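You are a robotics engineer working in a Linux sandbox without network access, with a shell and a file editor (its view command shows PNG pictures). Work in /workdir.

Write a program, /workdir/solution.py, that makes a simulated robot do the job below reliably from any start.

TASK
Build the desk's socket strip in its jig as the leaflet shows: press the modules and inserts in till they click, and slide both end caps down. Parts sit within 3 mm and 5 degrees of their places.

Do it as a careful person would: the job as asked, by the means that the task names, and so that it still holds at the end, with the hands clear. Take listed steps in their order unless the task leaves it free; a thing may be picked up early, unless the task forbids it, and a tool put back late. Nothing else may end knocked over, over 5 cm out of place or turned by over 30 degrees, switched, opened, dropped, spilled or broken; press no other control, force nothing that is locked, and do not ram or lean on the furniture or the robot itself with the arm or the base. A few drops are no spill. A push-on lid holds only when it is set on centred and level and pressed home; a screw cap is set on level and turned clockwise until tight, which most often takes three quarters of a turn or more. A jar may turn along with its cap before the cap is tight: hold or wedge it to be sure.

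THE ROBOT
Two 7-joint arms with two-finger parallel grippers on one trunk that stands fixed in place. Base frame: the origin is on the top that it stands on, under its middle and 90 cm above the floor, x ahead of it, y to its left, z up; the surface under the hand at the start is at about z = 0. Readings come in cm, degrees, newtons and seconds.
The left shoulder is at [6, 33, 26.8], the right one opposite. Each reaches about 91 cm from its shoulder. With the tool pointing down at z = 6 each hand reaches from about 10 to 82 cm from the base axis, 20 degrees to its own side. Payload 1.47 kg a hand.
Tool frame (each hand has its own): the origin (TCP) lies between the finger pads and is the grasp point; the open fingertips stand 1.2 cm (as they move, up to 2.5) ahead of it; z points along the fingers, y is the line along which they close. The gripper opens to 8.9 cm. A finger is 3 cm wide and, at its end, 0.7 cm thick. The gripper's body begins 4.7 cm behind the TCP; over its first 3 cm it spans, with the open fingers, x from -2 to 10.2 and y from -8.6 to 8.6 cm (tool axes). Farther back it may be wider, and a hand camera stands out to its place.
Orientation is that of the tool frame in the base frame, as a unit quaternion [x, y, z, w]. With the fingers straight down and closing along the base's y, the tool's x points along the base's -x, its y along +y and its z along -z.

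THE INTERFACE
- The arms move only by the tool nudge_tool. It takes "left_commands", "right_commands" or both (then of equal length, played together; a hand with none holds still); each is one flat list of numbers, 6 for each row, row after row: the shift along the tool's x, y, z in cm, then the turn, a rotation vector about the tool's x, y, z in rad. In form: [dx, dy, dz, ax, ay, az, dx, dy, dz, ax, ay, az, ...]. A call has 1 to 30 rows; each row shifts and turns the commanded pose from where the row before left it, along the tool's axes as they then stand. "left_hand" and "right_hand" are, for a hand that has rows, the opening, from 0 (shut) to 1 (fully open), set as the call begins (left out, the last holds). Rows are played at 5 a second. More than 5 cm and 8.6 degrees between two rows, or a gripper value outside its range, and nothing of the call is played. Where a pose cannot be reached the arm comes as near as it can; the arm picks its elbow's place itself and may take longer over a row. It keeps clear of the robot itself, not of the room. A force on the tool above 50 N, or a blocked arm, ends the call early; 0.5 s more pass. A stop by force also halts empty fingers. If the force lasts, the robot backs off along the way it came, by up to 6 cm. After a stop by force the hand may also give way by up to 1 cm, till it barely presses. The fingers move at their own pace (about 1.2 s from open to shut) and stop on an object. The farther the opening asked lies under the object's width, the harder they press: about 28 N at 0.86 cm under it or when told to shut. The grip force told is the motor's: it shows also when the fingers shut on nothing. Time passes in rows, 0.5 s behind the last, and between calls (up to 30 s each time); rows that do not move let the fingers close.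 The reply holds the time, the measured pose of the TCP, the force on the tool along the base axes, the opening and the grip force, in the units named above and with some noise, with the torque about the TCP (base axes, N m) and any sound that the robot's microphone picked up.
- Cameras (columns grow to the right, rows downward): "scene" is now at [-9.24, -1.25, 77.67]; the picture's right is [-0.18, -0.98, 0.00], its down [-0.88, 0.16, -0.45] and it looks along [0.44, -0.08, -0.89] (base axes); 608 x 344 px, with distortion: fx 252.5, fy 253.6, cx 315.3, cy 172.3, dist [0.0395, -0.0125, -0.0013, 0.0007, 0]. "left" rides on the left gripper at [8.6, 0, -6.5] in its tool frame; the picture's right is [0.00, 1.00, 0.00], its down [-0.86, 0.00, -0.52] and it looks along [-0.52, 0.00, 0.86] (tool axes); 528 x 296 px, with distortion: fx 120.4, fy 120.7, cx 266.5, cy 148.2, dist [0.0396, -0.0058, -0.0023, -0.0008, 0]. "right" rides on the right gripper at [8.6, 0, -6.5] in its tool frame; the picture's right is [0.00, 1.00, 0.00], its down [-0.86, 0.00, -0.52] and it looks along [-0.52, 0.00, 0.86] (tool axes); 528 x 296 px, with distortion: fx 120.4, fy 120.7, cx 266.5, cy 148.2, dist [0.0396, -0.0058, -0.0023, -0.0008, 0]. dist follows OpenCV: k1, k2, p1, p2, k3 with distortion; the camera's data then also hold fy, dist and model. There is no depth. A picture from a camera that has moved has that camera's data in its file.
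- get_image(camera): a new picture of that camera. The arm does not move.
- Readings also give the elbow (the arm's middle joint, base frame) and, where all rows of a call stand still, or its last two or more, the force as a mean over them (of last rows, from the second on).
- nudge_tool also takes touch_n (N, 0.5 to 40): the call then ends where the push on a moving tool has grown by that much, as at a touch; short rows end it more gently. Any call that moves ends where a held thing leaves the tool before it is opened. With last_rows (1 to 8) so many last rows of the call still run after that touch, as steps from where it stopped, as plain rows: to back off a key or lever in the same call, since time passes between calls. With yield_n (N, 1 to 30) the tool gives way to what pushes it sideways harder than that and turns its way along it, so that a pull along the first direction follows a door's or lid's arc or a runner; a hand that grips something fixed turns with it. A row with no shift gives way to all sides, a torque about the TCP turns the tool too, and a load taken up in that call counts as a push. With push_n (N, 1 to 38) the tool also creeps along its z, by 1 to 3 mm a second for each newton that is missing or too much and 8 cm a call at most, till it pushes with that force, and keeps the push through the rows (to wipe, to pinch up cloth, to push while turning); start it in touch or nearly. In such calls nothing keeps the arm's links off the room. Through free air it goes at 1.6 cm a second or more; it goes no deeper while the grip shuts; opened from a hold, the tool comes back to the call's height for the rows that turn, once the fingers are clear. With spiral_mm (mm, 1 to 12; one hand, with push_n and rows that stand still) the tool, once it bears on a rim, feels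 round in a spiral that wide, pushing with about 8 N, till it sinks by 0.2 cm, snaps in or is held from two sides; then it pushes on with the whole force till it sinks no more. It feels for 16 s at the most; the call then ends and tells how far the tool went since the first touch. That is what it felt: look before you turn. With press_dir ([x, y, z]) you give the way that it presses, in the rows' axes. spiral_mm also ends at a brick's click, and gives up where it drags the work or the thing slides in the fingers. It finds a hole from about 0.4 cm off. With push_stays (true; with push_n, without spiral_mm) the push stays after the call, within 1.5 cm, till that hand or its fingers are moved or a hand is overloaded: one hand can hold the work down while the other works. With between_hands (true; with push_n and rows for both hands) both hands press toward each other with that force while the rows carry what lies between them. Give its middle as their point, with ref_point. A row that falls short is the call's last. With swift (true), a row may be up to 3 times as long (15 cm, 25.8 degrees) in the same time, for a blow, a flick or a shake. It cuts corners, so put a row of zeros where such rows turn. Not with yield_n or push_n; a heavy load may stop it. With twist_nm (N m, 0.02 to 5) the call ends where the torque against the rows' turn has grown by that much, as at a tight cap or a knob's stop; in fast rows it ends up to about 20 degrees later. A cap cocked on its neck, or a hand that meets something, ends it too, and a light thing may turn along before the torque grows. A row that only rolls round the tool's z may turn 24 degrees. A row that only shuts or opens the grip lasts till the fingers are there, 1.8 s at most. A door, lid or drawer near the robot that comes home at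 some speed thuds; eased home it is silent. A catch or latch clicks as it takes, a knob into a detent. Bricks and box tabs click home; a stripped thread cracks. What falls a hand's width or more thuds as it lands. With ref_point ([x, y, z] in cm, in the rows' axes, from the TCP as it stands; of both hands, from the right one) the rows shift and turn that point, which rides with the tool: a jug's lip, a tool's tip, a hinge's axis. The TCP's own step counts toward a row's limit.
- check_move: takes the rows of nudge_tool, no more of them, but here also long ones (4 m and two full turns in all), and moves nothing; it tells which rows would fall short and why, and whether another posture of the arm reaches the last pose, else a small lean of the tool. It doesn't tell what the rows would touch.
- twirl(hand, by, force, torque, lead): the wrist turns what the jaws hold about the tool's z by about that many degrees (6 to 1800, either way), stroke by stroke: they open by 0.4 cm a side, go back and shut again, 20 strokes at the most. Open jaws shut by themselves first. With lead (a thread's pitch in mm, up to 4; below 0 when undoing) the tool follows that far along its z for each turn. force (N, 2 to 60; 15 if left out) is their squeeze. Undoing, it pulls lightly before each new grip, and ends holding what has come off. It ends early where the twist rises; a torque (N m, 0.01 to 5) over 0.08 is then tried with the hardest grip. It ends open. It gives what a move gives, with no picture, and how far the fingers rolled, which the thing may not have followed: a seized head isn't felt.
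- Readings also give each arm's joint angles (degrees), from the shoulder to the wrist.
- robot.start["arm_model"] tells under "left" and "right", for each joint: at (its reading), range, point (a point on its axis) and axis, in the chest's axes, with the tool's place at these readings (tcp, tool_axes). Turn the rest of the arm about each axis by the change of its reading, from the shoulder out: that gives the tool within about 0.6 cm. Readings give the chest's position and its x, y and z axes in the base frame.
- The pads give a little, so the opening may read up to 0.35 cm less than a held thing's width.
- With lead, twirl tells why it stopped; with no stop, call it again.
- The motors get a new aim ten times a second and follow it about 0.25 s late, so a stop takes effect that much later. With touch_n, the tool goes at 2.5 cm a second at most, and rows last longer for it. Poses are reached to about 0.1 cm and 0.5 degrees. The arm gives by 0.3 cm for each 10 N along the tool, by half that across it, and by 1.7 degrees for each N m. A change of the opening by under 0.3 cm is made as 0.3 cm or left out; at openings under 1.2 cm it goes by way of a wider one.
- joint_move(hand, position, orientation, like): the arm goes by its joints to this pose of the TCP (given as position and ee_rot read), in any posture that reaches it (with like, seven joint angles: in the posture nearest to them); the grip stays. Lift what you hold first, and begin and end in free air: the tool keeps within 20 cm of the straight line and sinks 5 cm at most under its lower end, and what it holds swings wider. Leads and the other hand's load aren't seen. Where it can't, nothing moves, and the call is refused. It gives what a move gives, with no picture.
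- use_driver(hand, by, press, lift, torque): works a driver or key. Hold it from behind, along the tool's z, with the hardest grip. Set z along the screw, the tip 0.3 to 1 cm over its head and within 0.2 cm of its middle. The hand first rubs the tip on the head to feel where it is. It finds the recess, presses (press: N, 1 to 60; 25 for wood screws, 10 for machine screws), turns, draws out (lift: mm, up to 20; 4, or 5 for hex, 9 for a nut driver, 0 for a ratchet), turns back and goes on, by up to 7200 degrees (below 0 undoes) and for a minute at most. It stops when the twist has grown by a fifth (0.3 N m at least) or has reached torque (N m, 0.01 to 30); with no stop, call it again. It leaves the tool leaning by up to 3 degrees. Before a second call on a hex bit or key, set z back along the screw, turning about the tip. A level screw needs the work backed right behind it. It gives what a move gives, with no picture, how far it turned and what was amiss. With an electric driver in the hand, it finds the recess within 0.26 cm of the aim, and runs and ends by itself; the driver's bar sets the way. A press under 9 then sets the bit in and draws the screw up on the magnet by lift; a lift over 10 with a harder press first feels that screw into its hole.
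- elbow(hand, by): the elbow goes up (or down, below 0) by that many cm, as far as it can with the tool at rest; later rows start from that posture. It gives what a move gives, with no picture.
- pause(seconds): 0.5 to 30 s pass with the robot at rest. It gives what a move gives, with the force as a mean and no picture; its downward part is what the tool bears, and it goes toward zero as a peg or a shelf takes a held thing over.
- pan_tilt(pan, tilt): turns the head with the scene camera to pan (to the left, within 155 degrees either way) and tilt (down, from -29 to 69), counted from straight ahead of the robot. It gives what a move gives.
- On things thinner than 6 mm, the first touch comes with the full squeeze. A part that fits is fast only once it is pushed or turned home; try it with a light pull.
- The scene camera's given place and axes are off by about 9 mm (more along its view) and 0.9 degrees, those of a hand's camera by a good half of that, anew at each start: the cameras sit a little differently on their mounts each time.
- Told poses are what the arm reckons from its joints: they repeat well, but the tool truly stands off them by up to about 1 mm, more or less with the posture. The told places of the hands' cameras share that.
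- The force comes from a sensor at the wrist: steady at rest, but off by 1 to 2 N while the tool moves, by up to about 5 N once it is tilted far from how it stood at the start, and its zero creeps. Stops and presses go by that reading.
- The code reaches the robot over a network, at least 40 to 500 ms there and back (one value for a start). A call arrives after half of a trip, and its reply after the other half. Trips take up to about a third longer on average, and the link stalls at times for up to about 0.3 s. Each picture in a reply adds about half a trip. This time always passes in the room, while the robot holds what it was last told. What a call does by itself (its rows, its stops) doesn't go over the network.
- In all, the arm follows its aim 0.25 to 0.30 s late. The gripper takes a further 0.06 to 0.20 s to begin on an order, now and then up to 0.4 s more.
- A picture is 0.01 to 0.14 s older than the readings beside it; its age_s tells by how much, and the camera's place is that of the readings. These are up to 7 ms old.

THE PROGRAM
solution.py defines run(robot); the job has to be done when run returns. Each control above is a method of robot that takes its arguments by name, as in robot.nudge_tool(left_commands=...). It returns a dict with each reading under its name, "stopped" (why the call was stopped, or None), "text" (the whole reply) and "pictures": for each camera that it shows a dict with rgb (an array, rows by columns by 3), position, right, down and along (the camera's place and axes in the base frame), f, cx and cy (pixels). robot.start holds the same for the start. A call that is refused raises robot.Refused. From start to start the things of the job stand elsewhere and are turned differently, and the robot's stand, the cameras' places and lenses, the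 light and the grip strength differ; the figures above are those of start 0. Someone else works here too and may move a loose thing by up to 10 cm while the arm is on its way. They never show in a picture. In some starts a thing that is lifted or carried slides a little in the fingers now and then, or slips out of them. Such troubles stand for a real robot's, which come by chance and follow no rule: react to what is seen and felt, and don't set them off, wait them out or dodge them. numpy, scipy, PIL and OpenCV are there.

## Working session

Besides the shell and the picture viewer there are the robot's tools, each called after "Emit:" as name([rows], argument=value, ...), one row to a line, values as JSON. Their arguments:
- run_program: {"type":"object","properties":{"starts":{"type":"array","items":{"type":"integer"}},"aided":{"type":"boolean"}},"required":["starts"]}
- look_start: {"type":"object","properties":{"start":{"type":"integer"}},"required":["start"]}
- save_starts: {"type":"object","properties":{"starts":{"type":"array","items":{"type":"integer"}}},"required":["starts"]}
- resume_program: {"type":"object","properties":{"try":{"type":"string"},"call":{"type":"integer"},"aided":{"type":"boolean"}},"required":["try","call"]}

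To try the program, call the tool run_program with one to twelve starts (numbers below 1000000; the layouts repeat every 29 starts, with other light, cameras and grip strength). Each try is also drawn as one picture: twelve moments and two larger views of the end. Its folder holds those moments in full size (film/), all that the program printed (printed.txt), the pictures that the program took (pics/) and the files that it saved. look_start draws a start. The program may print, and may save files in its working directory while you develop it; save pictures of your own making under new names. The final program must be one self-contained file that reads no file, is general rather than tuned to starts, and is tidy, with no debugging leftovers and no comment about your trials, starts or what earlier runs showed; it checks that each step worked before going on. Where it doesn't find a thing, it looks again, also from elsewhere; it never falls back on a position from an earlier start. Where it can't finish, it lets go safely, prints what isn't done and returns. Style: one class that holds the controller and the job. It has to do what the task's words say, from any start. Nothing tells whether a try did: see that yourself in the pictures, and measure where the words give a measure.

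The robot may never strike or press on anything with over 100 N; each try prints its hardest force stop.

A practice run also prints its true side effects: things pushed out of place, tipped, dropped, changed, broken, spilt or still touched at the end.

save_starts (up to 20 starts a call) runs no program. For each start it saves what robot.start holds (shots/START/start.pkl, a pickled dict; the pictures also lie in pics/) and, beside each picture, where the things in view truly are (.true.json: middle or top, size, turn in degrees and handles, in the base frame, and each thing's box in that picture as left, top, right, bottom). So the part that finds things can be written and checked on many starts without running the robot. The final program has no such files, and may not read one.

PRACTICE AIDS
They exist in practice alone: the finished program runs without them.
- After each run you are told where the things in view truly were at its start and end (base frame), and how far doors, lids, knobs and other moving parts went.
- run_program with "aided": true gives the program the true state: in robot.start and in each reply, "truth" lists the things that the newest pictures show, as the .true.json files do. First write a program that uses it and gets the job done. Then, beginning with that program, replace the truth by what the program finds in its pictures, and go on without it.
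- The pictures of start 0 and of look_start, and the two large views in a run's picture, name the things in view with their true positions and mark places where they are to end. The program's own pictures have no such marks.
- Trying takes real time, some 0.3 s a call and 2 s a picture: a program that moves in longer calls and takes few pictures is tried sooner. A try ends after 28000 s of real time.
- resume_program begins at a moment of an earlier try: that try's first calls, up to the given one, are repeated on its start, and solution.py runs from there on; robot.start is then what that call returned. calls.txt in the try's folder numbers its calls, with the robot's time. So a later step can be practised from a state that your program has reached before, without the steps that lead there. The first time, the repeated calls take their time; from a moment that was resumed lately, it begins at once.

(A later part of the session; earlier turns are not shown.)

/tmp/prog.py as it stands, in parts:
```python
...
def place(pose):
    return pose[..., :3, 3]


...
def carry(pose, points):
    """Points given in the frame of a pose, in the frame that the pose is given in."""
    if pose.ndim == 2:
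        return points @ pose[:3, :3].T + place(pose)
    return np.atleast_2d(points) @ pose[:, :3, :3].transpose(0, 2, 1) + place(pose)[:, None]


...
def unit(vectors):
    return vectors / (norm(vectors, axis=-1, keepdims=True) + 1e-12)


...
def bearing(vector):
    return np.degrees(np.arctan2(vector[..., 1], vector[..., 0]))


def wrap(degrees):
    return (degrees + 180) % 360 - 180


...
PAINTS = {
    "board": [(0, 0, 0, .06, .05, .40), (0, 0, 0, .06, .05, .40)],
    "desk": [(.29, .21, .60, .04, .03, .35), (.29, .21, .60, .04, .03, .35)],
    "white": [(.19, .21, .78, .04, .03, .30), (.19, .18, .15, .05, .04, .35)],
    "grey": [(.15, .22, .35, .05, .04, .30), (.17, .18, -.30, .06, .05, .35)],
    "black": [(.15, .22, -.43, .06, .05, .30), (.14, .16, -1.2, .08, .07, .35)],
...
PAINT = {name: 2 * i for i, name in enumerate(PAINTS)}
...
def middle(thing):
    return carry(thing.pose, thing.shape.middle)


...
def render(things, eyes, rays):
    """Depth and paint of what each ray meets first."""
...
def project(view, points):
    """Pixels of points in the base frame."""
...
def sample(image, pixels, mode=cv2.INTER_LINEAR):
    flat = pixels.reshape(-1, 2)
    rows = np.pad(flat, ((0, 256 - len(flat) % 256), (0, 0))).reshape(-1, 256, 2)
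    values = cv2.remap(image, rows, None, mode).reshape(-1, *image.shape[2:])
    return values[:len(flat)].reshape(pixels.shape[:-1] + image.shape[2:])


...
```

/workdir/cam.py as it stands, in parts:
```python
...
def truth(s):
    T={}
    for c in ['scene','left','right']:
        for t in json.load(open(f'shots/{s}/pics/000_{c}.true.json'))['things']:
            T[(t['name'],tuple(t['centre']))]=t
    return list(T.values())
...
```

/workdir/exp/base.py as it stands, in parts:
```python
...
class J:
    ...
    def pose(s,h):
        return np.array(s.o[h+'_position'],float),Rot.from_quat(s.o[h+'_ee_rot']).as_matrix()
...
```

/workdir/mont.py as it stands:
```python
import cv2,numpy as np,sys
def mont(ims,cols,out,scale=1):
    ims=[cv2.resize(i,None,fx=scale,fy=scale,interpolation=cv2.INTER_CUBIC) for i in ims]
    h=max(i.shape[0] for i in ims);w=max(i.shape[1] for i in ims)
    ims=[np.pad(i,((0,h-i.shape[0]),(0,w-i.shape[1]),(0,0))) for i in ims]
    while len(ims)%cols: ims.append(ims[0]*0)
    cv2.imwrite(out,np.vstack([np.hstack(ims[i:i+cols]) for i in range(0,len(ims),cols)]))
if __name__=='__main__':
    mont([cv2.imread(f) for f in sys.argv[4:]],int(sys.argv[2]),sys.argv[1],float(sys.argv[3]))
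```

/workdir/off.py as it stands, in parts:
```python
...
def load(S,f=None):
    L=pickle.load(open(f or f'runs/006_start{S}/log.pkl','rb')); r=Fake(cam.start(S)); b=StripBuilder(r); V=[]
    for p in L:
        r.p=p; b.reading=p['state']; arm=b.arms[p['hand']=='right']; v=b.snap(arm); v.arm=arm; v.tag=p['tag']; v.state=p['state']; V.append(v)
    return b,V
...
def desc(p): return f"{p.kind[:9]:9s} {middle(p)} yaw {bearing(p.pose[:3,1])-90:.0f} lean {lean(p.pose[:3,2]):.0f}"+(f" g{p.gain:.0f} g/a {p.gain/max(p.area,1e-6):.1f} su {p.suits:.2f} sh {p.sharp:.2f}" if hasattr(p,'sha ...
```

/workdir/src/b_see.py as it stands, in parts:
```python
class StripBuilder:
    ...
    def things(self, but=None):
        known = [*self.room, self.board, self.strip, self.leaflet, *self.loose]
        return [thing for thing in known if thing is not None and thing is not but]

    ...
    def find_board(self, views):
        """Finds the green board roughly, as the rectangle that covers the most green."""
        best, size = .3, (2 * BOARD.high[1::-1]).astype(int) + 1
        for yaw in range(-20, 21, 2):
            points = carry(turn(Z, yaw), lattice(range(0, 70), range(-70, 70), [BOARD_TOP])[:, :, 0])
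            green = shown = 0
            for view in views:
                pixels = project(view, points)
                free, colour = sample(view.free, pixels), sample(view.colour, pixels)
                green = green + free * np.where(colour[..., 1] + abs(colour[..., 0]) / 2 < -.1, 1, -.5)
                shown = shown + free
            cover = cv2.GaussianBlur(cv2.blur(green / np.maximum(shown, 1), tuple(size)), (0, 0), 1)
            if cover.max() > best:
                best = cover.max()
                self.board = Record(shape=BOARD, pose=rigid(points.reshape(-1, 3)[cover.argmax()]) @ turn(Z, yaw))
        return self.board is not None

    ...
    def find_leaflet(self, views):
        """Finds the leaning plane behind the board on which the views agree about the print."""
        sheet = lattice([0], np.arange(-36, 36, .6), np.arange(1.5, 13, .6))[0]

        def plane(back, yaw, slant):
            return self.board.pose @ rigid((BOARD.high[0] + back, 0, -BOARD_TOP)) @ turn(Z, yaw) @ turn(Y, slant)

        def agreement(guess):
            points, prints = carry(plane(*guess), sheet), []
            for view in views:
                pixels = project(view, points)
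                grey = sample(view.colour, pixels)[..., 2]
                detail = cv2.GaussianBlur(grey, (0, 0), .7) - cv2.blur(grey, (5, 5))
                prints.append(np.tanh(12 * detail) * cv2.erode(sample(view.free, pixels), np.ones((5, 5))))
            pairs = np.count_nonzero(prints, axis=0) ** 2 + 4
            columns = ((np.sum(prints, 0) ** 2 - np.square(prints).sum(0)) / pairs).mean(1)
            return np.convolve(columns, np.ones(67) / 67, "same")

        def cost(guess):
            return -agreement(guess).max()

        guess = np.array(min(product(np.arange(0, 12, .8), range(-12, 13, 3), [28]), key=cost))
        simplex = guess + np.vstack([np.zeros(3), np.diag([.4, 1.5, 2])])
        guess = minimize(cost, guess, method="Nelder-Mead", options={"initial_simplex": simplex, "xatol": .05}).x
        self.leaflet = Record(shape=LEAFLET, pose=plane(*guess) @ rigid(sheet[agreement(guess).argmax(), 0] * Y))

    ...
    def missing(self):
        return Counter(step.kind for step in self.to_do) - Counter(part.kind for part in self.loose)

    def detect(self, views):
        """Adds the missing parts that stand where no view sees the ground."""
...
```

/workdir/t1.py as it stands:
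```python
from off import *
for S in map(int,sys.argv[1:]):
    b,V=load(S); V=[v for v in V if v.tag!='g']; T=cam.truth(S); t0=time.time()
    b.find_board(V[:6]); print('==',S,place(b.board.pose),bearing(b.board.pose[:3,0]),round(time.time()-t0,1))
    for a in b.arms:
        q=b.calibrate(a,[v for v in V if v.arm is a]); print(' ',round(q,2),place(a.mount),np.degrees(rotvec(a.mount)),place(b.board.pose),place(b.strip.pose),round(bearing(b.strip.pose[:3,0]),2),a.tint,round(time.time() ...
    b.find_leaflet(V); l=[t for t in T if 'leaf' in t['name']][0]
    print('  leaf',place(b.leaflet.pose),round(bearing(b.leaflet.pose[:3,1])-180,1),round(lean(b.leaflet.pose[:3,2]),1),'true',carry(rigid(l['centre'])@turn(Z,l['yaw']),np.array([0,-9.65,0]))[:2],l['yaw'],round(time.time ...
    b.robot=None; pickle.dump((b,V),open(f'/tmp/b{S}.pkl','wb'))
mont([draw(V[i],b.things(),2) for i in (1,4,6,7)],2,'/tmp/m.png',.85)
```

View /tmp/m.png

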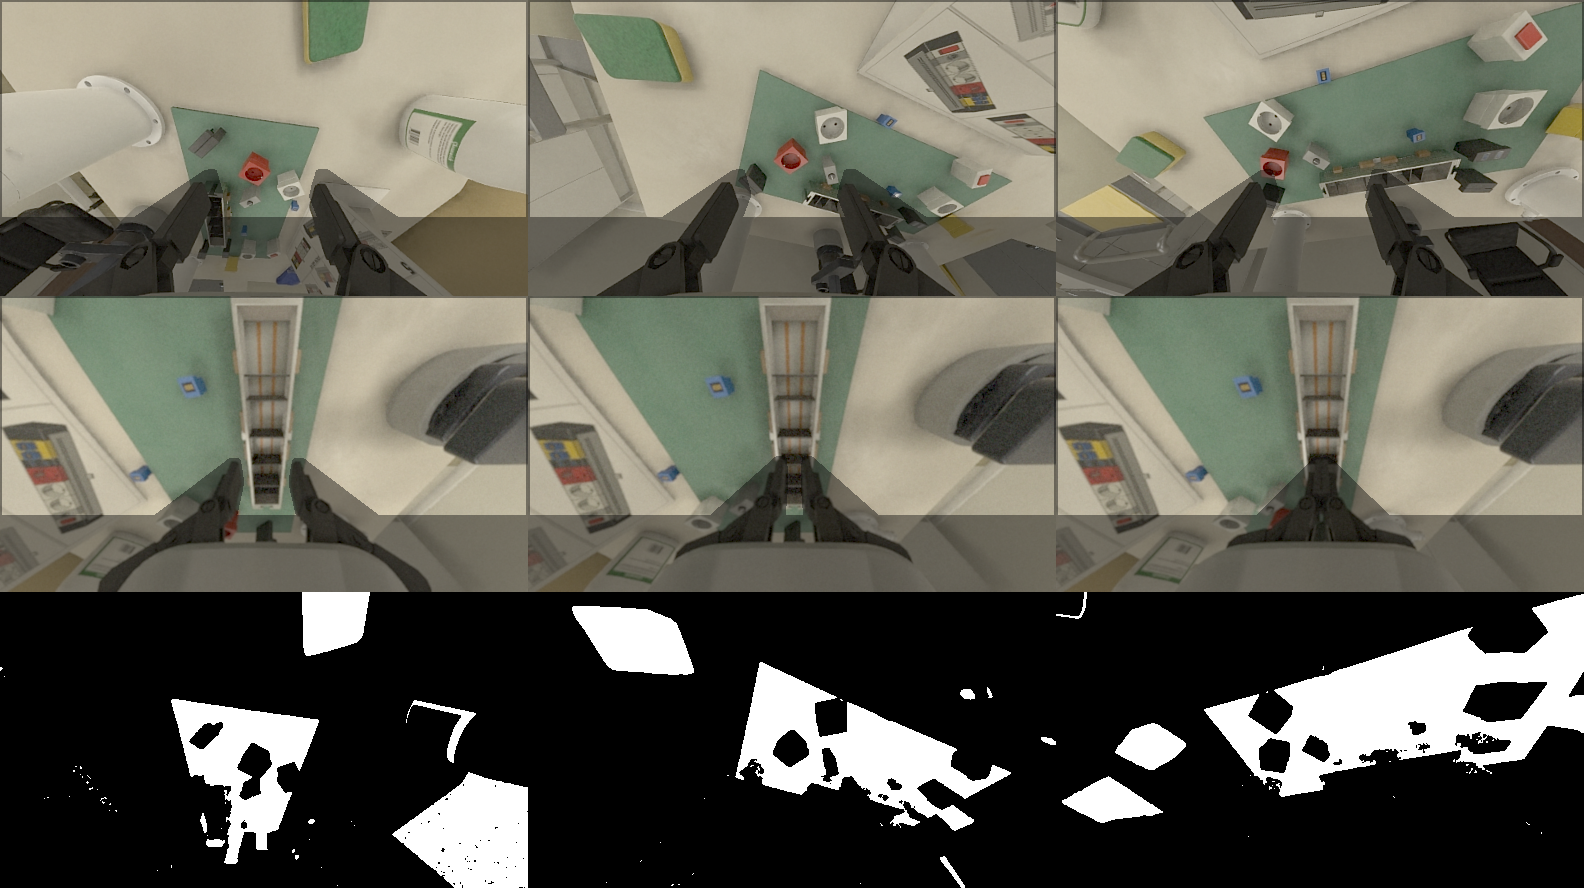

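```bash
cd /workdir && sed -i 's/find_board(V\[:6\])/find_board(V[:6]+V[10:16])/' t1.py && sed -i 's/best, size = .3,/best, size = .2,/' src/b_see.py && python3 t1.py 1 2 3 5 12 16 17 21 22 24 26 19
```

```text
== 1 [28.84  5.01  0.8 ] 2.0 0.2
  0.85 [ 0.61 -0.46  0.5 ] [ 0.63 -0.48 -0.5 ] [28.56  4.96  0.8 ] [21.54  4.99  4.4 ] -89.97 [ 0.05 -0.26  4.11] 0.5
  0.72 [ 0.11  0.14 -0.73] [ 0.13 -0.26 -0.13] [28.54  5.1   0.8 ] [21.5  5.   4.4] -89.8 [ 0.08 -0.27  4.24] 0.8
  leaf [47.48  0.36  0.  ] -89.5 30.5 true [47.85  0.8 ] -90.0 1.9
== 2 [32.84  5.15  0.8 ] 2.0 0.2
  0.76 [-0.03  0.06 -1.46] [ 0.12 -0.44  0.57] [33.55  5.    0.8 ] [26.53  5.01  4.4 ] -89.99 [ 0.17 -0.25  4.07] 0.4
  0.77 [-0.16  0.17  0.28] [-0.48  0.24 -0.33] [33.47  5.05  0.8 ] [26.44  5.04  4.4 ] -90.0 [-0.04 -0.29  4.2 ] 0.7
  leaf [51.43  1.46  0.  ] -90.9 31.0 true [51.95  1.87] -91.0 2.0
== 3 [ 33.  -10.    0.8] 0.0 0.2
  0.87 [-0.14 -0.52  0.16] [-0.27  0.14 -0.21] [33.51 -9.97  0.8 ] [26.49 -9.94  4.4 ] -90.05 [ 0.06 -0.27  4.15] 0.5
  0.75 [ 0.31 -0.2  -0.36] [-0.07  0.1   0.12] [33.55 -9.94  0.8 ] [26.53 -9.96  4.4 ] -90.02 [ 0.03 -0.27  4.23] 0.8
  leaf [ 52.04 -10.55   0.  ] -91.9 30.7 true [ 52.56 -10.16] -92.0 2.1
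== 5 [29.   0.   0.8] 0.0 0.2
  0.82 [-0.14 -0.28 -1.2 ] [0.46 0.29 0.13] [28.51 -0.07  0.8 ] [21.5  -0.05  4.4 ] -89.99 [ 0.07 -0.23  4.19] 0.5
  0.85 [-0.72  0.37  0.32] [ 0.34 -0.11  0.21] [28.51 -0.03  0.8 ] [21.52 -0.07  4.4 ] -90.17 [ 0.08 -0.24  4.23] 0.8
  leaf [46.83 -4.28  0.  ] -92.2 31.1 true [47.36 -3.96] -92.0 2.0
== 12 [ 28.37 -10.02   0.8 ] 2.0 0.2
  0.81 [-0.5  -0.17  0.89] [-0.05 -0.22  0.42] [ 28.47 -10.15   0.8 ] [ 21.47 -10.01   4.4 ] -89.85 [ 0.09 -0.27  4.08] 0.5
  0.82 [-0.24 -0.1  -0.4 ] [ 0.06  0.15 -0.38] [28.51 -9.96  0.8 ] [21.49 -9.97  4.4 ] -90.07 [-0.07 -0.28  4.11] 0.7
  leaf [ 47.38 -12.37   0.  ] -90.4 31.0 true [ 47.85 -12.3 ] -90.0 2.0
== 16 [ 33.67 -10.18   0.8 ] -2.0 0.2
  0.83 [-0.13  0.51 -0.86] [-0.01  0.13  0.2 ] [ 33.54 -10.02   0.8 ] [ 26.52 -10.02   4.4 ] -90.01 [-0.02 -0.28  4.16] 0.5
  0.85 [ 0.59  0.32 -0.48] [ 0.01 -0.01 -0.43] [33.54 -9.98  0.8 ] [ 26.53 -10.02   4.4 ] -89.97 [ 0.07 -0.28  4.16] 0.7
  leaf [52.1  -9.98  0.  ] -90.4 31.1 true [52.55 -9.5 ] -90.0 1.9
== 17 [34.   0.   0.8] 0.0 0.2
  0.84 [-0.18 -0.49 -0.19] [-0.18 -0.38  0.16] [33.56 -0.06  0.8 ] [26.52 -0.04  4.4 ] -90.1 [ 0.07 -0.25  4.27] 0.5
  0.85 [0.09 0.13 0.69] [-0.18  0.49  0.08] [33.6   0.06  0.8 ] [26.56  0.02  4.4 ] -90.01 [ 0.08 -0.25  4.28] 0.7
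  leaf [52.26 -8.31  0.  ] -94.2 30.8 true [52.67 -7.83] -94.0 1.9
== 21 [34.  -5.   0.8] 0.0 0.2
  0.85 [-0.03 -0.16  0.35] [-0.15 -0.08  0.05] [33.51 -5.21  0.8 ] [26.48 -5.13  4.4 ] -90.1 [ 0.06 -0.28  4.04] 0.4
  0.82 [-0.19  0.1  -0.45] [-0.07 -0.38 -0.01] [33.58 -5.1   0.8 ] [26.54 -5.08  4.4 ] -89.95 [ 0.04 -0.28  4.14] 0.7Traceback (most recent call last):
  File "/workdir/t1.py", line 7, in <module>
    b.find_leaflet(V); l=[t for t in T if 'leaf' in t['name']][0]
                         ~~~~~~~~~~~~~~~~~~~~~~~~~~~~~~~~~~~~~^^^
IndexError: list index out of range
```

```bash
cd /workdir && sed -i 's/range(-12, 13, 3), \[28\]/range(-12, 13, 3), [30]/' src/b_see.py && sed -i "s/l=\[t for t in T if 'leaf' in t\['name'\]\]\[0\]/l=([t for t in T if 'leaf' in t['name']]+T)[0]/" t1.py && python3 t1.py 21 22 24 26 19 | grep leaf
cat > t2.py <<'EOF'
from off import *
verbose='-v' in sys.argv
for S in [int(a) for a in sys.argv[1:] if a[0]!='-']:
    b,V=pickle.load(open(f'/tmp/b{S}.pkl','rb')); T=cam.truth(S); t0=time.time(); print('==',S)
    def note(spot,f,p):
        s=f'{spot[:2].round(1)} {f:.2f} '
        if p:
            t=min([t for t in T if 'yaw' in t],key=lambda t:norm(t['centre']-middle(p))); e=middle(p)-t['centre']
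            dy=wrap(bearing(p.pose[:3,1])-90-t['yaw']); dy=dy if 'cap' in p.kind else wrap(2*dy)/2
            good=t['name'].endswith(p.kind) and norm(e)<.25 and abs(dy)<3 and not t.get('tilt') and p.suits>.8 and p.sharp>.7
            if good and not verbose: return
            s+=desc(p)+f" | {t['name'][-12:]} {e.round(1)} {dy:.0f} {t.get('tilt')}"
        print(s)
    b.note=note; b.detect(V); print('missing',dict(b.missing()),round(time.time()-t0,1)); b.note=None
    pickle.dump((b,V),open(f'/tmp/d{S}.pkl','wb'))
EOF
python3 t2.py -v 19;  python3 t2.py 1 2 3 5
```

```text
  leaf [51.85 -5.68  0.  ] -88.0 31.3 true [24.11  9.56] 3.0 2.1
  leaf [47.8  -8.04  0.  ] -95.3 31.1 true [48.39 -7.86] -95.0 2.3
  leaf [51.29  3.82  0.  ] -89.8 30.8 true [51.75  4.3 ] -90.0 2.2
  leaf [51.69 15.42  0.  ] -87.7 31.1 true [52.16 15.76] -88.0 2.3
  leaf [48.19  0.67  0.  ] -92.1 31.4 true [48.76  1.14] -92.0 1.8
== 19
[ 24.5 -18.5] 0.90 white mai [ 24.28 -18.42   2.9 ] yaw 80 lean 0 g859 g/a 4.2 su 0.99 sh 0.81 | mains module [-0. -0.  0.] 0 0
[31.4 14. ] 0.89 white mai [31.27 13.94  2.98] yaw -218 lean 0 g818 g/a 3.9 su 0.97 sh 0.97 | mains module [-0.   0.   0.1] -0 0
[44.9 24.1] 0.86 charging  [44.56 24.18  1.1 ] yaw 0 lean 89 g404 g/a 2.9 su 0.85 sh 0.93 | rging module [-0.   0.1 -0. ] 0 88
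[ 34.5 -24.9] 0.86 network m [ 34.7  -24.58   2.94] yaw -220 lean 0 g637 g/a 3.1 su 0.80 sh 0.93 | twork module [-0.  0.  0.] -0 0
[36.4 24.1] 0.83 red mains [36.88 24.53  2.96] yaw -5 lean 0 g715 g/a 3.5 su 0.89 sh 0.94 | mains module [-0.   0.   0.1] 0 0
[21.5 -8.5] 0.77 charging  [21.52 -6.49  1.33] yaw 3 lean 84 g11 g/a 0.3 su 0.64 sh 0.38 | trip channel [ 0.  -6.5 -1.3] -87 0
[21.4  8.5] 0.74 charging  [21.51  6.21  1.6 ] yaw -179 lean 91 g6 g/a 0.1 su 0.61 sh 0.41 | trip channel [ 0.   6.2 -1. ] -89 0
[ 17.  -29.5] 0.73 end cap   [ 17.24 -29.06   3.12] yaw 19 lean 0 g530 g/a 3.2 su 0.92 sh 0.73 | nnel end cap [-0.1 -0.1  0. ] -1 0
[21.5  1. ] 0.72 charging  [21.44  1.06  1.3 ] yaw -86 lean 91 g4 g/a 0.1 su 0.64 sh 0.32 | trip channel [-0.1  1.1 -1.3] 4 0
[21.5 -4. ] 0.72 charging  [21.4  -4.    1.53] yaw -180 lean 84 g-4 g/a -0.1 su 0.62 sh 0.46 | trip channel [-0.1 -4.  -1.1] -90 0
[28.5 -9.5] 0.69 switch mo [28.57 -9.49  3.13] yaw -197 lean 0 g409 g/a 3.3 su 0.90 sh 0.76 | witch module [-0.  0.  0.] 0 0
[31.5  6.5] 0.64 fuse modu [31.35  6.74  3.14] yaw 56 lean 0 g456 g/a 3.4 su 0.94 sh 0.57 | fuse module [-0.1  0.   0. ] -0 0
[21.4 25.5] 0.64 end cap   [21.51 25.47  3.16] yaw 36 lean 0 g462 g/a 3.0 su 0.88 sh 0.81 | nnel end cap [-0.1  0.1  0.1] -1 0
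[21.5  5. ] 0.63 
[45.5  7.6] 0.59 network i [45.29  7.45  0.97] yaw 86 lean 84 g109 g/a 3.2 su 0.87 sh 0.84 | twork insert [-0.   0.   0.1] 7 84
[ 54.  -41.9] 0.51 network i [ 53.87 -41.4    1.27] yaw -158 lean 100 g40 g/a 2.4 su 0.89 sh 0.43 | twork module [ 19.2 -16.8  -1.6] 62 0
[ 42.  -11.9] 0.46 network i [ 41.72 -12.09   2.06] yaw -40 lean 0 g128 g/a 3.6 su 0.92 sh 0.86 | twork insert [-0.1  0.   0.1] 0 0
missing {} 9.0
== 1
[ 26.2 -27.9] 0.76 network m [ 26.04 -26.84   2.76] yaw -96 lean 20 g486 g/a 3.1 su 0.83 sh 0.79 | twork module [0.1 0.1 0.1] 2 20
[21.6  2.1] 0.72 charging  [21.64  1.65  1.27] yaw -87 lean 85 g-13 g/a -0.2 su 0.60 sh 0.29 | trip channel [ 0.1 -3.4 -1.3] 3 0
[21.6 -2.9] 0.70 charging  [21.56 -3.2   0.85] yaw -268 lean 97 g-1 g/a -0.1 su 0.66 sh 0.27 | trip channel [ 0.1 -8.2 -1.8] 2 0
[ 16.1 -13.4] 0.70 end cap   [ 16.29 -12.94   2.98] yaw -13 lean 0 g508 g/a 3.5 su 0.92 sh 0.63 | nnel end cap [-0.  -0.  -0.1] -0 0
[21.5  6.6] 0.69 charging  [21.39  6.02  0.78] yaw -88 lean 86 g-0 g/a -0.0 su 0.58 sh 0.38 | trip channel [-0.1  1.  -1.8] 2 0
[21.5 13.6] 0.68 charging  [21.32 14.22  3.31] yaw -61 lean 17 g-10 g/a -0.1 su 0.74 sh 0.30 | trip channel [-0.2  9.2  0.7] 29 0
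[30.5 17.1] 0.63 fuse modu [30.59 17.22  3.17] yaw -230 lean 0 g367 g/a 3.9 su 0.96 sh 0.50 | fuse module [-0.   0.   0.1] 0 0
[21.5 10.1] 0.50 charging  [21.44 10.31  1.77] yaw -89 lean 79 g-11 g/a -0.2 su 0.63 sh 0.17 | trip channel [-0.1  5.3 -0.8] 1 0
[ 54.2 -35.3] 0.40 network i [ 55.57 -35.21   1.31] yaw -237 lean 114 g40 g/a 2.5 su 0.75 sh 0.44 | witch module [ 14.7 -25.6  -1.8] -14 0
[37.4 47.1] 0.37 
[22.1 -6.4] 0.37 charging  [21.65 -2.28  1.62] yaw 88 lean 80 g-3 g/a -0.2 su 0.65 sh 0.25 | trip channel [ 0.2 -7.3 -1. ] -2 0
[54.  21.2] 0.29 
[41.4 48.1] 0.25 
[ 52.7 -39.8] 0.25 
[ 14.6 -14.9] 0.15 fuse modu [ 16.32 -13.11   1.95] yaw -22 lean 177 g-22 g/a -2.0 su 0.24 sh 0.48 | nnel end cap [ 0.  -0.2 -1.1] -9 0
[ 5.6 -0.5] 0.14 white mai [ 2.95 -0.06  3.09] yaw 10 lean 63 g10 g/a 0.2 su 0.99 sh 0.37 | nnel end cap [-13.4  12.8  -0. ] 23 0
[22.6 -0.4] 0.13 charging  [21.   -2.25  3.01] yaw -2 lean 5 g-5 g/a -0.1 su 0.73 sh 0.38 | trip channel [-0.5 -7.3  0.4] 88 0
[22.  16.6] 0.12 charging  [20.25 11.6   4.03] yaw -250 lean 147 g-8 g/a -0.5 su 0.56 sh 0.28 | trip channel [-1.3  6.6  1.4] 20 0
missing {'fuse module': 1} 13.8
== 2
[16. -7.] 0.90 end cap   [16.25 -6.72  1.27] yaw -185 lean 92 g556 g/a 3.4 su 0.91 sh 0.69 | witch module [-11.5   6.8  -1.8] 112 0
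[ 38.  -22.9] 0.86 network m [ 38.26 -22.64   2.99] yaw -119 lean 0 g683 g/a 3.2 su 0.79 sh 0.91 | twork module [-0.   0.1  0.1] -0 0
[45.  27.1] 0.83 white mai [45.51 26.94  2.96] yaw -20 lean 0 g669 g/a 3.2 su 0.98 sh 0.62 | mains module [0.  0.  0.1] -87 0
[46.  -3.4] 0.80 white mai [46.72 -3.46  2.94] yaw -11 lean 0 g473 g/a 2.7 su 0.98 sh 0.44 | mains module [0. 0. 0.] -85 0
[27. -3.] 0.70 charging  [26.36  1.39  1.37] yaw -93 lean 75 g1 g/a 0.0 su 0.65 sh 0.26 | trip channel [-0.1 -3.6 -1.2] -3 0
[26.5  6.5] 0.69 charging  [26.36  5.94  0.87] yaw -265 lean 87 g-4 g/a -0.4 su 0.56 sh 0.00 | trip channel [-0.1  0.9 -1.7] 5 0
[27.  13.5] 0.68 charging  [26.37 14.4   3.26] yaw 18 lean 71 g3 g/a 0.0 su 0.82 sh 0.32 | trip channel [-0.1  9.4  0.7] -72 0
[26.5  1.5] 0.68 charging  [26.35  1.85  0.3 ] yaw 88 lean 76 g1 g/a 1.9 su 0.83 sh 0.17 | trip channel [-0.2 -3.2 -2.3] -2 0
[44.  17.1] 0.67 fuse modu [44.19 16.93  3.14] yaw -0 lean 0 g479 g/a 3.8 su 0.96 sh 0.54 | fuse module [-0.  0.  0.] -0 0
[22. 25.] 0.64 end cap   [21.95 24.7   3.1 ] yaw 21 lean 0 g503 g/a 3.4 su 0.92 sh 0.67 | nnel end cap [-0.1 -0.   0. ] 0 0
[26.5 10. ] 0.53 charging  [26.52 10.55  1.02] yaw -97 lean 89 g2 g/a 0.1 su 0.66 sh 0.41 | trip channel [ 0.   5.6 -1.6] -7 0
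[26.5 -6. ] 0.42 
missing {} 10.2
== 3
[ 17.  -27.4] 0.86 network m [ 18.01 -26.65   2.64] yaw -188 lean 14 g687 g/a 3.5 su 0.86 sh 0.74 | twork module [0.  0.1 0. ] 0 14
[50.6 19.6] 0.83 end cap   [50.4  19.35  1.5 ] yaw -18 lean 91 g370 g/a 2.2 su 0.67 sh 0.79 | nnel end cap [-0.1 -0.   0.1] 123 90
[26.6 -8.9] 0.69 charging  [27.13 -8.71  2.81] yaw 1 lean 0 g-18 g/a -0.3 su 0.62 sh 0.49 | trip channel [0.6 1.3 0.2] -89 0
[ 26.6 -17.9] 0.68 charging  [ 26.42 -18.26   2.21] yaw 77 lean 8 g-7 g/a -0.1 su 0.77 sh 0.46 | trip channel [-0.1 -8.3 -0.4] -13 0
[26.6 -1.4] 0.67 charging  [26.85 -0.19  2.4 ] yaw 17 lean 0 g-5 g/a -0.1 su 0.71 sh 0.34 | fuse module [-5.  -8.  -0.7] 5 0
[32.1  7.6] 0.66 fuse modu [31.89  7.82  3.18] yaw -168 lean 0 g495 g/a 3.9 su 0.97 sh 0.65 | fuse module [-0.   0.   0.1] 0 0
[ 26.6 -13.4] 0.65 fuse modu [25.79 -9.24  1.23] yaw -79 lean 92 g-13 g/a -0.5 su 0.49 sh 0.39 | trip channel [-0.7  0.8 -1.4] 11 0
[27.1 -4.9] 0.55 charging  [27.44 -4.72  2.87] yaw -2 lean 6 g-10 g/a -0.2 su 0.64 sh 0.42 | trip channel [0.9 5.3 0.3] 88 0
[ 59.  -50.9] 0.45 network i [ 59.2  -50.16   1.21] yaw 35 lean 124 g38 g/a 2.4 su 0.77 sh 0.49 | nnel end cap [ 12.9 -17.   -1.9] -33 0
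missing {} 10.9
== 5
[ 37.4 -34.1] 0.82 end cap   [ 37.57 -32.78   2.83] yaw -194 lean 11 g476 g/a 3.0 su 0.92 sh 0.85 | nnel end cap [-0.  -0.1  0. ] 1 12
[21.5  9.5] 0.76 charging  [21.71  9.26  2.86] yaw -33 lean 7 g-4 g/a -0.1 su 0.74 sh 0.26 | nnel end cap [-0.7 -8.8 -0.2] -4 0
[21.5 -8. ] 0.75 charging  [21.25 -8.32  2.01] yaw -101 lean 13 g12 g/a 0.2 su 0.81 sh 0.41 | trip channel [-0.2 -8.3 -0.6] -11 0
[ 44.5 -13.1] 0.74 network i [ 45.56 -12.93   0.89] yaw 4 lean 86 g99 g/a 3.2 su 0.86 sh 0.92 | twork insert [-0.  -0.1  0.1] 0 85
[21.5 -3. ] 0.73 end cap   [21.46 -3.89  1.76] yaw -178 lean 98 g7 g/a 0.1 su 0.67 sh 0.23 | trip channel [-0.  -3.9 -0.8] -88 0
[21.5  2. ] 0.70 charging  [21.4   2.31  1.96] yaw 88 lean 7 g-2 g/a -0.0 su 0.66 sh 0.44 | trip channel [-0.1  2.3 -0.6] -2 0
[51.6 26.9] 0.67 white mai [49.7  25.79  3.64] yaw -22 lean 148 g294 g/a 1.6 su 1.00 sh 0.20 | mains module [10.7  1.3  0.7] 51 0
[46.6 36.4] 0.67 white mai [46.76 34.86  3.41] yaw -110 lean 136 g186 g/a 1.4 su 1.00 sh 0.23 | mains module [ 7.8 10.4  0.5] -37 0
[ 49.4 -28.1] 0.64 white mai [ 49.32 -29.46   3.35] yaw -5 lean 138 g209 g/a 1.5 su 1.00 sh 0.31 | nnel end cap [11.7  3.2  0.6] 10 12
[49.6 31.9] 0.64 
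[49.1 21.9] 0.64 
[ 53.9 -38.1] 0.64 white mai [ 52.72 -36.73   2.49] yaw -0 lean 92 g138 g/a 1.5 su 0.83 sh 0.35 | nnel end cap [15.1 -4.  -0.3] 15 12
[54.1 22.9] 0.63 
[ 49.9 -43.6] 0.60 white mai [ 47.47 -41.92   2.84] yaw -39 lean 151 g106 g/a 1.7 su 0.92 sh 0.25 | nnel end cap [ 9.9 -9.2  0. ] -24 12
[45.6 40.9] 0.58 
[ 44.5 -15.6] 0.58 white mai [ 44.74 -16.47   2.33] yaw -145 lean 85 g152 g/a 0.9 su 0.93 sh 0.44 | twork insert [-0.9 -3.7  1.5] 31 85
[ 45.  -10.1] 0.58 white mai [44.86 -9.33  1.96] yaw -87 lean 87 g71 g/a 0.4 su 0.89 sh 0.41 | twork insert [-0.7  3.5  1.2] 89 85
[21.5  6. ] 0.58 charging  [21.94  8.9   3.6 ] yaw 25 lean 65 g6 g/a 0.1 su 0.77 sh 0.34 | trip channel [0.4 8.9 1. ] -65 0
[54.1 30.9] 0.58 
[33.   4.5] 0.57 fuse modu [33.51  4.74  3.16] yaw -80 lean 0 g364 g/a 3.1 su 0.91 sh 0.70 | fuse module [ 0.  -0.1  0.1] 0 0
[ 53.9 -28.6] 0.57 
[ 53.9 -33.6] 0.56 
[ 48.9 -37.1] 0.56 
missing {'charging module': 1, 'network insert': 1, 'end cap': 1} 10.5
```

```bash
cd /workdir && python3 t2.py 12 16 17 21 > /tmp/a.txt & cd /workdir; python3 t2.py 22 24 26 > /tmp/b.txt; wait; cat > t3.py <<'EOF'
from off import *
names=[n+s for n in PAINTS for s in ('','-')]
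D={}
for S in [1,2,3,5,12,16,17,19,21,22,24,26]:
    b,V=pickle.load(open(f'/tmp/d{S}.pkl','rb'))
    for a in b.arms:
        C={}
        for v in V:
            if v.arm is not a: continue
            eye=place(v.pose); rng=np.random.default_rng(0)
            for t in b.loose+[None,b.strip]:
                if t is None: P=carry(b.board.pose,rng.uniform(-1,1,(1500,3))*(20,38,0)); P=P[norm(P-eye,axis=1)<36]
                elif t is b.strip: P=carry(t.pose,rng.uniform(-1,1,(500,3))*(13,2.5,0))
                else:
                    if norm(middle(t)-eye)>30: continue
                    P=middle(t)+rng.uniform(-1,1,(400,3))*t.shape.radius*.7
                r=unit(P-eye); d,p=render(b.things(),eye,r); ok=sample(v.free,project(v,P))>0
                for k in range(2):
                    for s in(1,-1): ok&=render(b.things(),eye,r+s*.008*v.pose[:3,k])[1]==p
                ok&=(p<4) if t is None else abs(render([t],eye,r)[0]-d)<.01
                c=sample(v.colour,project(v,P))-v.tint
                if t is b.strip: p=p*0+PAINT['wood']
                for k in set(p[ok]): C.setdefault(names[k],[]).append(c[ok&(p==k)])
        D[S,a.name]={k:np.vstack(c) for k,c in C.items()}; D[S,a.name]['tint']=a.tint
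pickle.dump(D,open('/tmp/D.pkl','wb'))
EOF
python3 t3.py; python3 - <<'EOF'
import pickle,numpy as np
np.set_printoptions(suppress=True,precision=2,linewidth=250,floatmode='fixed',sign=' ')
D=pickle.load(open('/tmp/D.pkl','rb'))
for k,C in D.items(): print(f'{k[0]:2d}{k[1][0]}',C['tint'],*[np.median(C[n],0) if n in C else '' for n in ['desk','white','white-','black','red']])
np.set_printoptions(precision=3)
for n in sorted({n for C in D.values() for n in C}-{'tint'}):
    A=np.vstack([C[n] for C in D.values() if n in C]); q=np.percentile(A,[5,95],axis=0)
    print(f'{n:8s}',len(A),np.median(A,0),q.mean(0),(q[1]-q[0])/3.3)
EOF
```

```text
 1l [ 0.05 -0.26  4.11] [ 0.27  0.19  0.69] [ 0.15  0.20  0.94] [ 0.18  0.18  0.33] [ 0.13  0.21 -0.35] [ 0.97  0.58 -0.18]
 1r [ 0.08 -0.27  4.24] [ 0.27  0.19  0.60] [ 0.16  0.21  0.82] [ 0.18  0.18  0.24] [ 0.12  0.22 -0.39] [ 1.22  0.63 -0.27]
 2l [ 0.17 -0.25  4.07] [ 0.26  0.19  0.61] [ 0.15  0.20  0.91] [ 0.17  0.18  0.30] [ 0.13  0.21 -0.39] [ 1.04  0.60 -0.29]
 2r [-0.04 -0.29  4.20] [ 0.29  0.20  0.54] [ 0.19  0.21  0.76] [ 0.19  0.19  0.25] [ 0.14  0.23 -0.46] [ 1.26  0.65 -0.44]
 3l [ 0.06 -0.27  4.15] [ 0.28  0.19  0.66] [ 0.17  0.20  0.84] [ 0.18  0.18  0.22] [ 0.12  0.22 -0.33] [ 1.16  0.63 -0.29]
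 3r [ 0.03 -0.27  4.23] [ 0.28  0.19  0.59] [ 0.19  0.21  0.68] [ 0.19  0.18  0.08] [ 0.13  0.22 -0.41] [ 1.28  0.64 -0.51]
 5l [ 0.07 -0.23  4.19] [ 0.24  0.17  0.71] [ 0.13  0.19  0.93] [ 0.16  0.17  0.26] [ 0.13  0.20 -0.29] [ 0.98  0.58 -0.24]
 5r [ 0.08 -0.24  4.23] [ 0.24  0.18  0.60] [ 0.14  0.19  0.82] [ 0.15  0.16  0.17] [ 0.09  0.21 -0.41] [ 1.15  0.61 -0.31]
12l [ 0.09 -0.27  4.08] [ 0.25  0.18  0.68] [ 0.15  0.19  0.90] [ 0.16  0.17  0.33] [ 0.10  0.21 -0.29] [ 1.05  0.60 -0.30]
12r [-0.07 -0.28  4.11] [ 0.29  0.20  0.70] [ 0.19  0.21  0.84] [ 0.20  0.19  0.30] [ 0.12  0.23 -0.35] [ 1.12  0.63 -0.31]
16l [-0.02 -0.28  4.16] [ 0.28  0.19  0.57] [ 0.17  0.20  0.85] [ 0.17  0.19  0.19] [ 0.13  0.22 -0.43] [ 0.99  0.58 -0.25]
16r [ 0.07 -0.28  4.16] [ 0.27  0.20  0.57] [ 0.19  0.21  0.72] [ 0.18  0.18  0.30] [ 0.13  0.22 -0.43] [ 1.25  0.64 -0.41]
17l [ 0.07 -0.25  4.27] [ 0.28  0.19  0.60] [ 0.17  0.20  0.78] [ 0.18  0.18  0.12] [ 0.13  0.22 -0.41] [ 0.99  0.59 -0.21]
17r [ 0.08 -0.25  4.28] [ 0.28  0.19  0.58] [ 0.17  0.20  0.79] [ 0.17  0.18  0.20] [ 0.13  0.22 -0.45] [ 1.08  0.55 -0.29]
19l [-0.01 -0.24  4.43] [ 0.26  0.17  0.66] [ 0.15  0.19  0.75] [ 0.16  0.17  0.11] [ 0.11  0.20 -0.28] [ 1.07  0.61 -0.23]
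19r [ 0.02 -0.26  4.30] [ 0.26  0.19  0.62] [ 0.15  0.21  0.72] [ 0.16  0.18  0.07] [ 0.12  0.22 -0.63] [ 1.31  0.66 -0.40]
21l [ 0.06 -0.28  4.04] [ 0.27  0.19  0.68] [ 0.17  0.20  0.84] [ 0.17  0.17  0.32] [ 0.12  0.22 -0.21] [ 1.07  0.61 -0.25]
21r [ 0.04 -0.28  4.14] [ 0.28  0.20  0.64] [ 0.19  0.21  0.75] [ 0.18  0.19  0.25] [ 0.16  0.22 -0.56] [ 1.40  0.66 -0.52]
22l [ 0.07 -0.27  4.01] [ 0.26  0.18  0.69] [ 0.15  0.19  0.92] [ 0.17  0.17  0.29] [ 0.12  0.21 -0.36] [ 1.01  0.58 -0.24]
22r [ 0.11 -0.28  4.00] [ 0.25  0.20  0.64] [ 0.16  0.21  0.77] [ 0.17  0.18  0.27] [ 0.11  0.22 -0.37] [ 1.23  0.62 -0.37]
24l [ 0.04 -0.27  3.91] [ 0.27  0.19  0.66] [ 0.16  0.21  0.87] [ 0.17  0.19  0.20] [ 0.12  0.22 -0.34] [ 1.10  0.63 -0.30]
24r [ 0.09 -0.28  4.16] [ 0.28  0.20  0.57] [ 0.17  0.22  0.78] [ 0.17  0.19  0.19] [ 0.14  0.23 -0.50] [ 1.47  0.70 -0.51]
26l [ 0.10 -0.24  4.13] [ 0.26  0.18  0.64] [ 0.14  0.18  0.90] [ 0.16  0.16  0.22] [ 0.12  0.20 -0.43] [ 1.04  0.58 -0.33]
26r [ 0.03 -0.27  4.15] [ 0.28  0.19  0.54] [ 0.17  0.20  0.80] [ 0.17  0.18  0.21] [ 0.13  0.22 -0.51] [ 1.30  0.64 -0.44]
black    21522 [ 0.126  0.216 -0.391] [ 0.132  0.208 -0.363] [ 0.030  0.019  0.166]
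black-   20966 [ 0.135  0.143 -1.116] [ 0.154  0.117 -1.032] [ 0.076  0.053  0.270]
blue     4856 [-0.675  0.278  0.025] [-0.651  0.273  0.042] [ 0.129  0.022  0.127]
blue-    11649 [-0.971  0.161 -0.668] [-0.831  0.187 -0.676] [ 0.182  0.055  0.183]
board    65045 [-0.021 -0.019  0.053] [-0.007 -0.011 -0.029] [ 0.034  0.027  0.171]
desk     32784 [ 0.271  0.191  0.624] [ 0.265  0.189  0.604] [ 0.023  0.010  0.141]
grey     5652 [ 0.125  0.206  0.349] [ 0.125  0.204  0.338] [ 0.016  0.012  0.103]
grey-    11307 [ 0.131  0.161 -0.218] [ 0.129  0.153 -0.253] [ 0.026  0.025  0.182]
red      5529 [ 1.095  0.610 -0.302] [ 1.120  0.582 -0.227] [ 0.287  0.084  0.253]
red-     14045 [ 1.365  0.661 -1.071] [ 1.176  0.656 -1.049] [ 0.287  0.144  0.384]
socket-  2998 [ 0.146  0.221 -0.129] [ 0.242  0.178 -0.189] [ 0.299  0.067  0.216]
white    9933 [ 0.164  0.203  0.799] [ 0.168  0.205  0.768] [ 0.025  0.013  0.120]
white-   40262 [ 0.173  0.180  0.214] [ 0.173  0.177  0.171] [ 0.025  0.018  0.204]
wood     29251 [ 0.212  0.205 -0.480] [ 0.197  0.213 -0.632] [ 0.070  0.030  0.650]
wood-    1581 [ 1.678 -0.296 -0.472] [ 1.589 -0.238 -0.550] [ 0.238  0.137  0.301]
yellow   5914 [ 1.282 -0.178  0.593] [ 1.241 -0.169  0.574] [ 0.211  0.091  0.124]
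yellow-  7097 [ 1.662 -0.376  0.147] [ 1.522 -0.327  0.140] [ 0.240  0.105  0.164]
```

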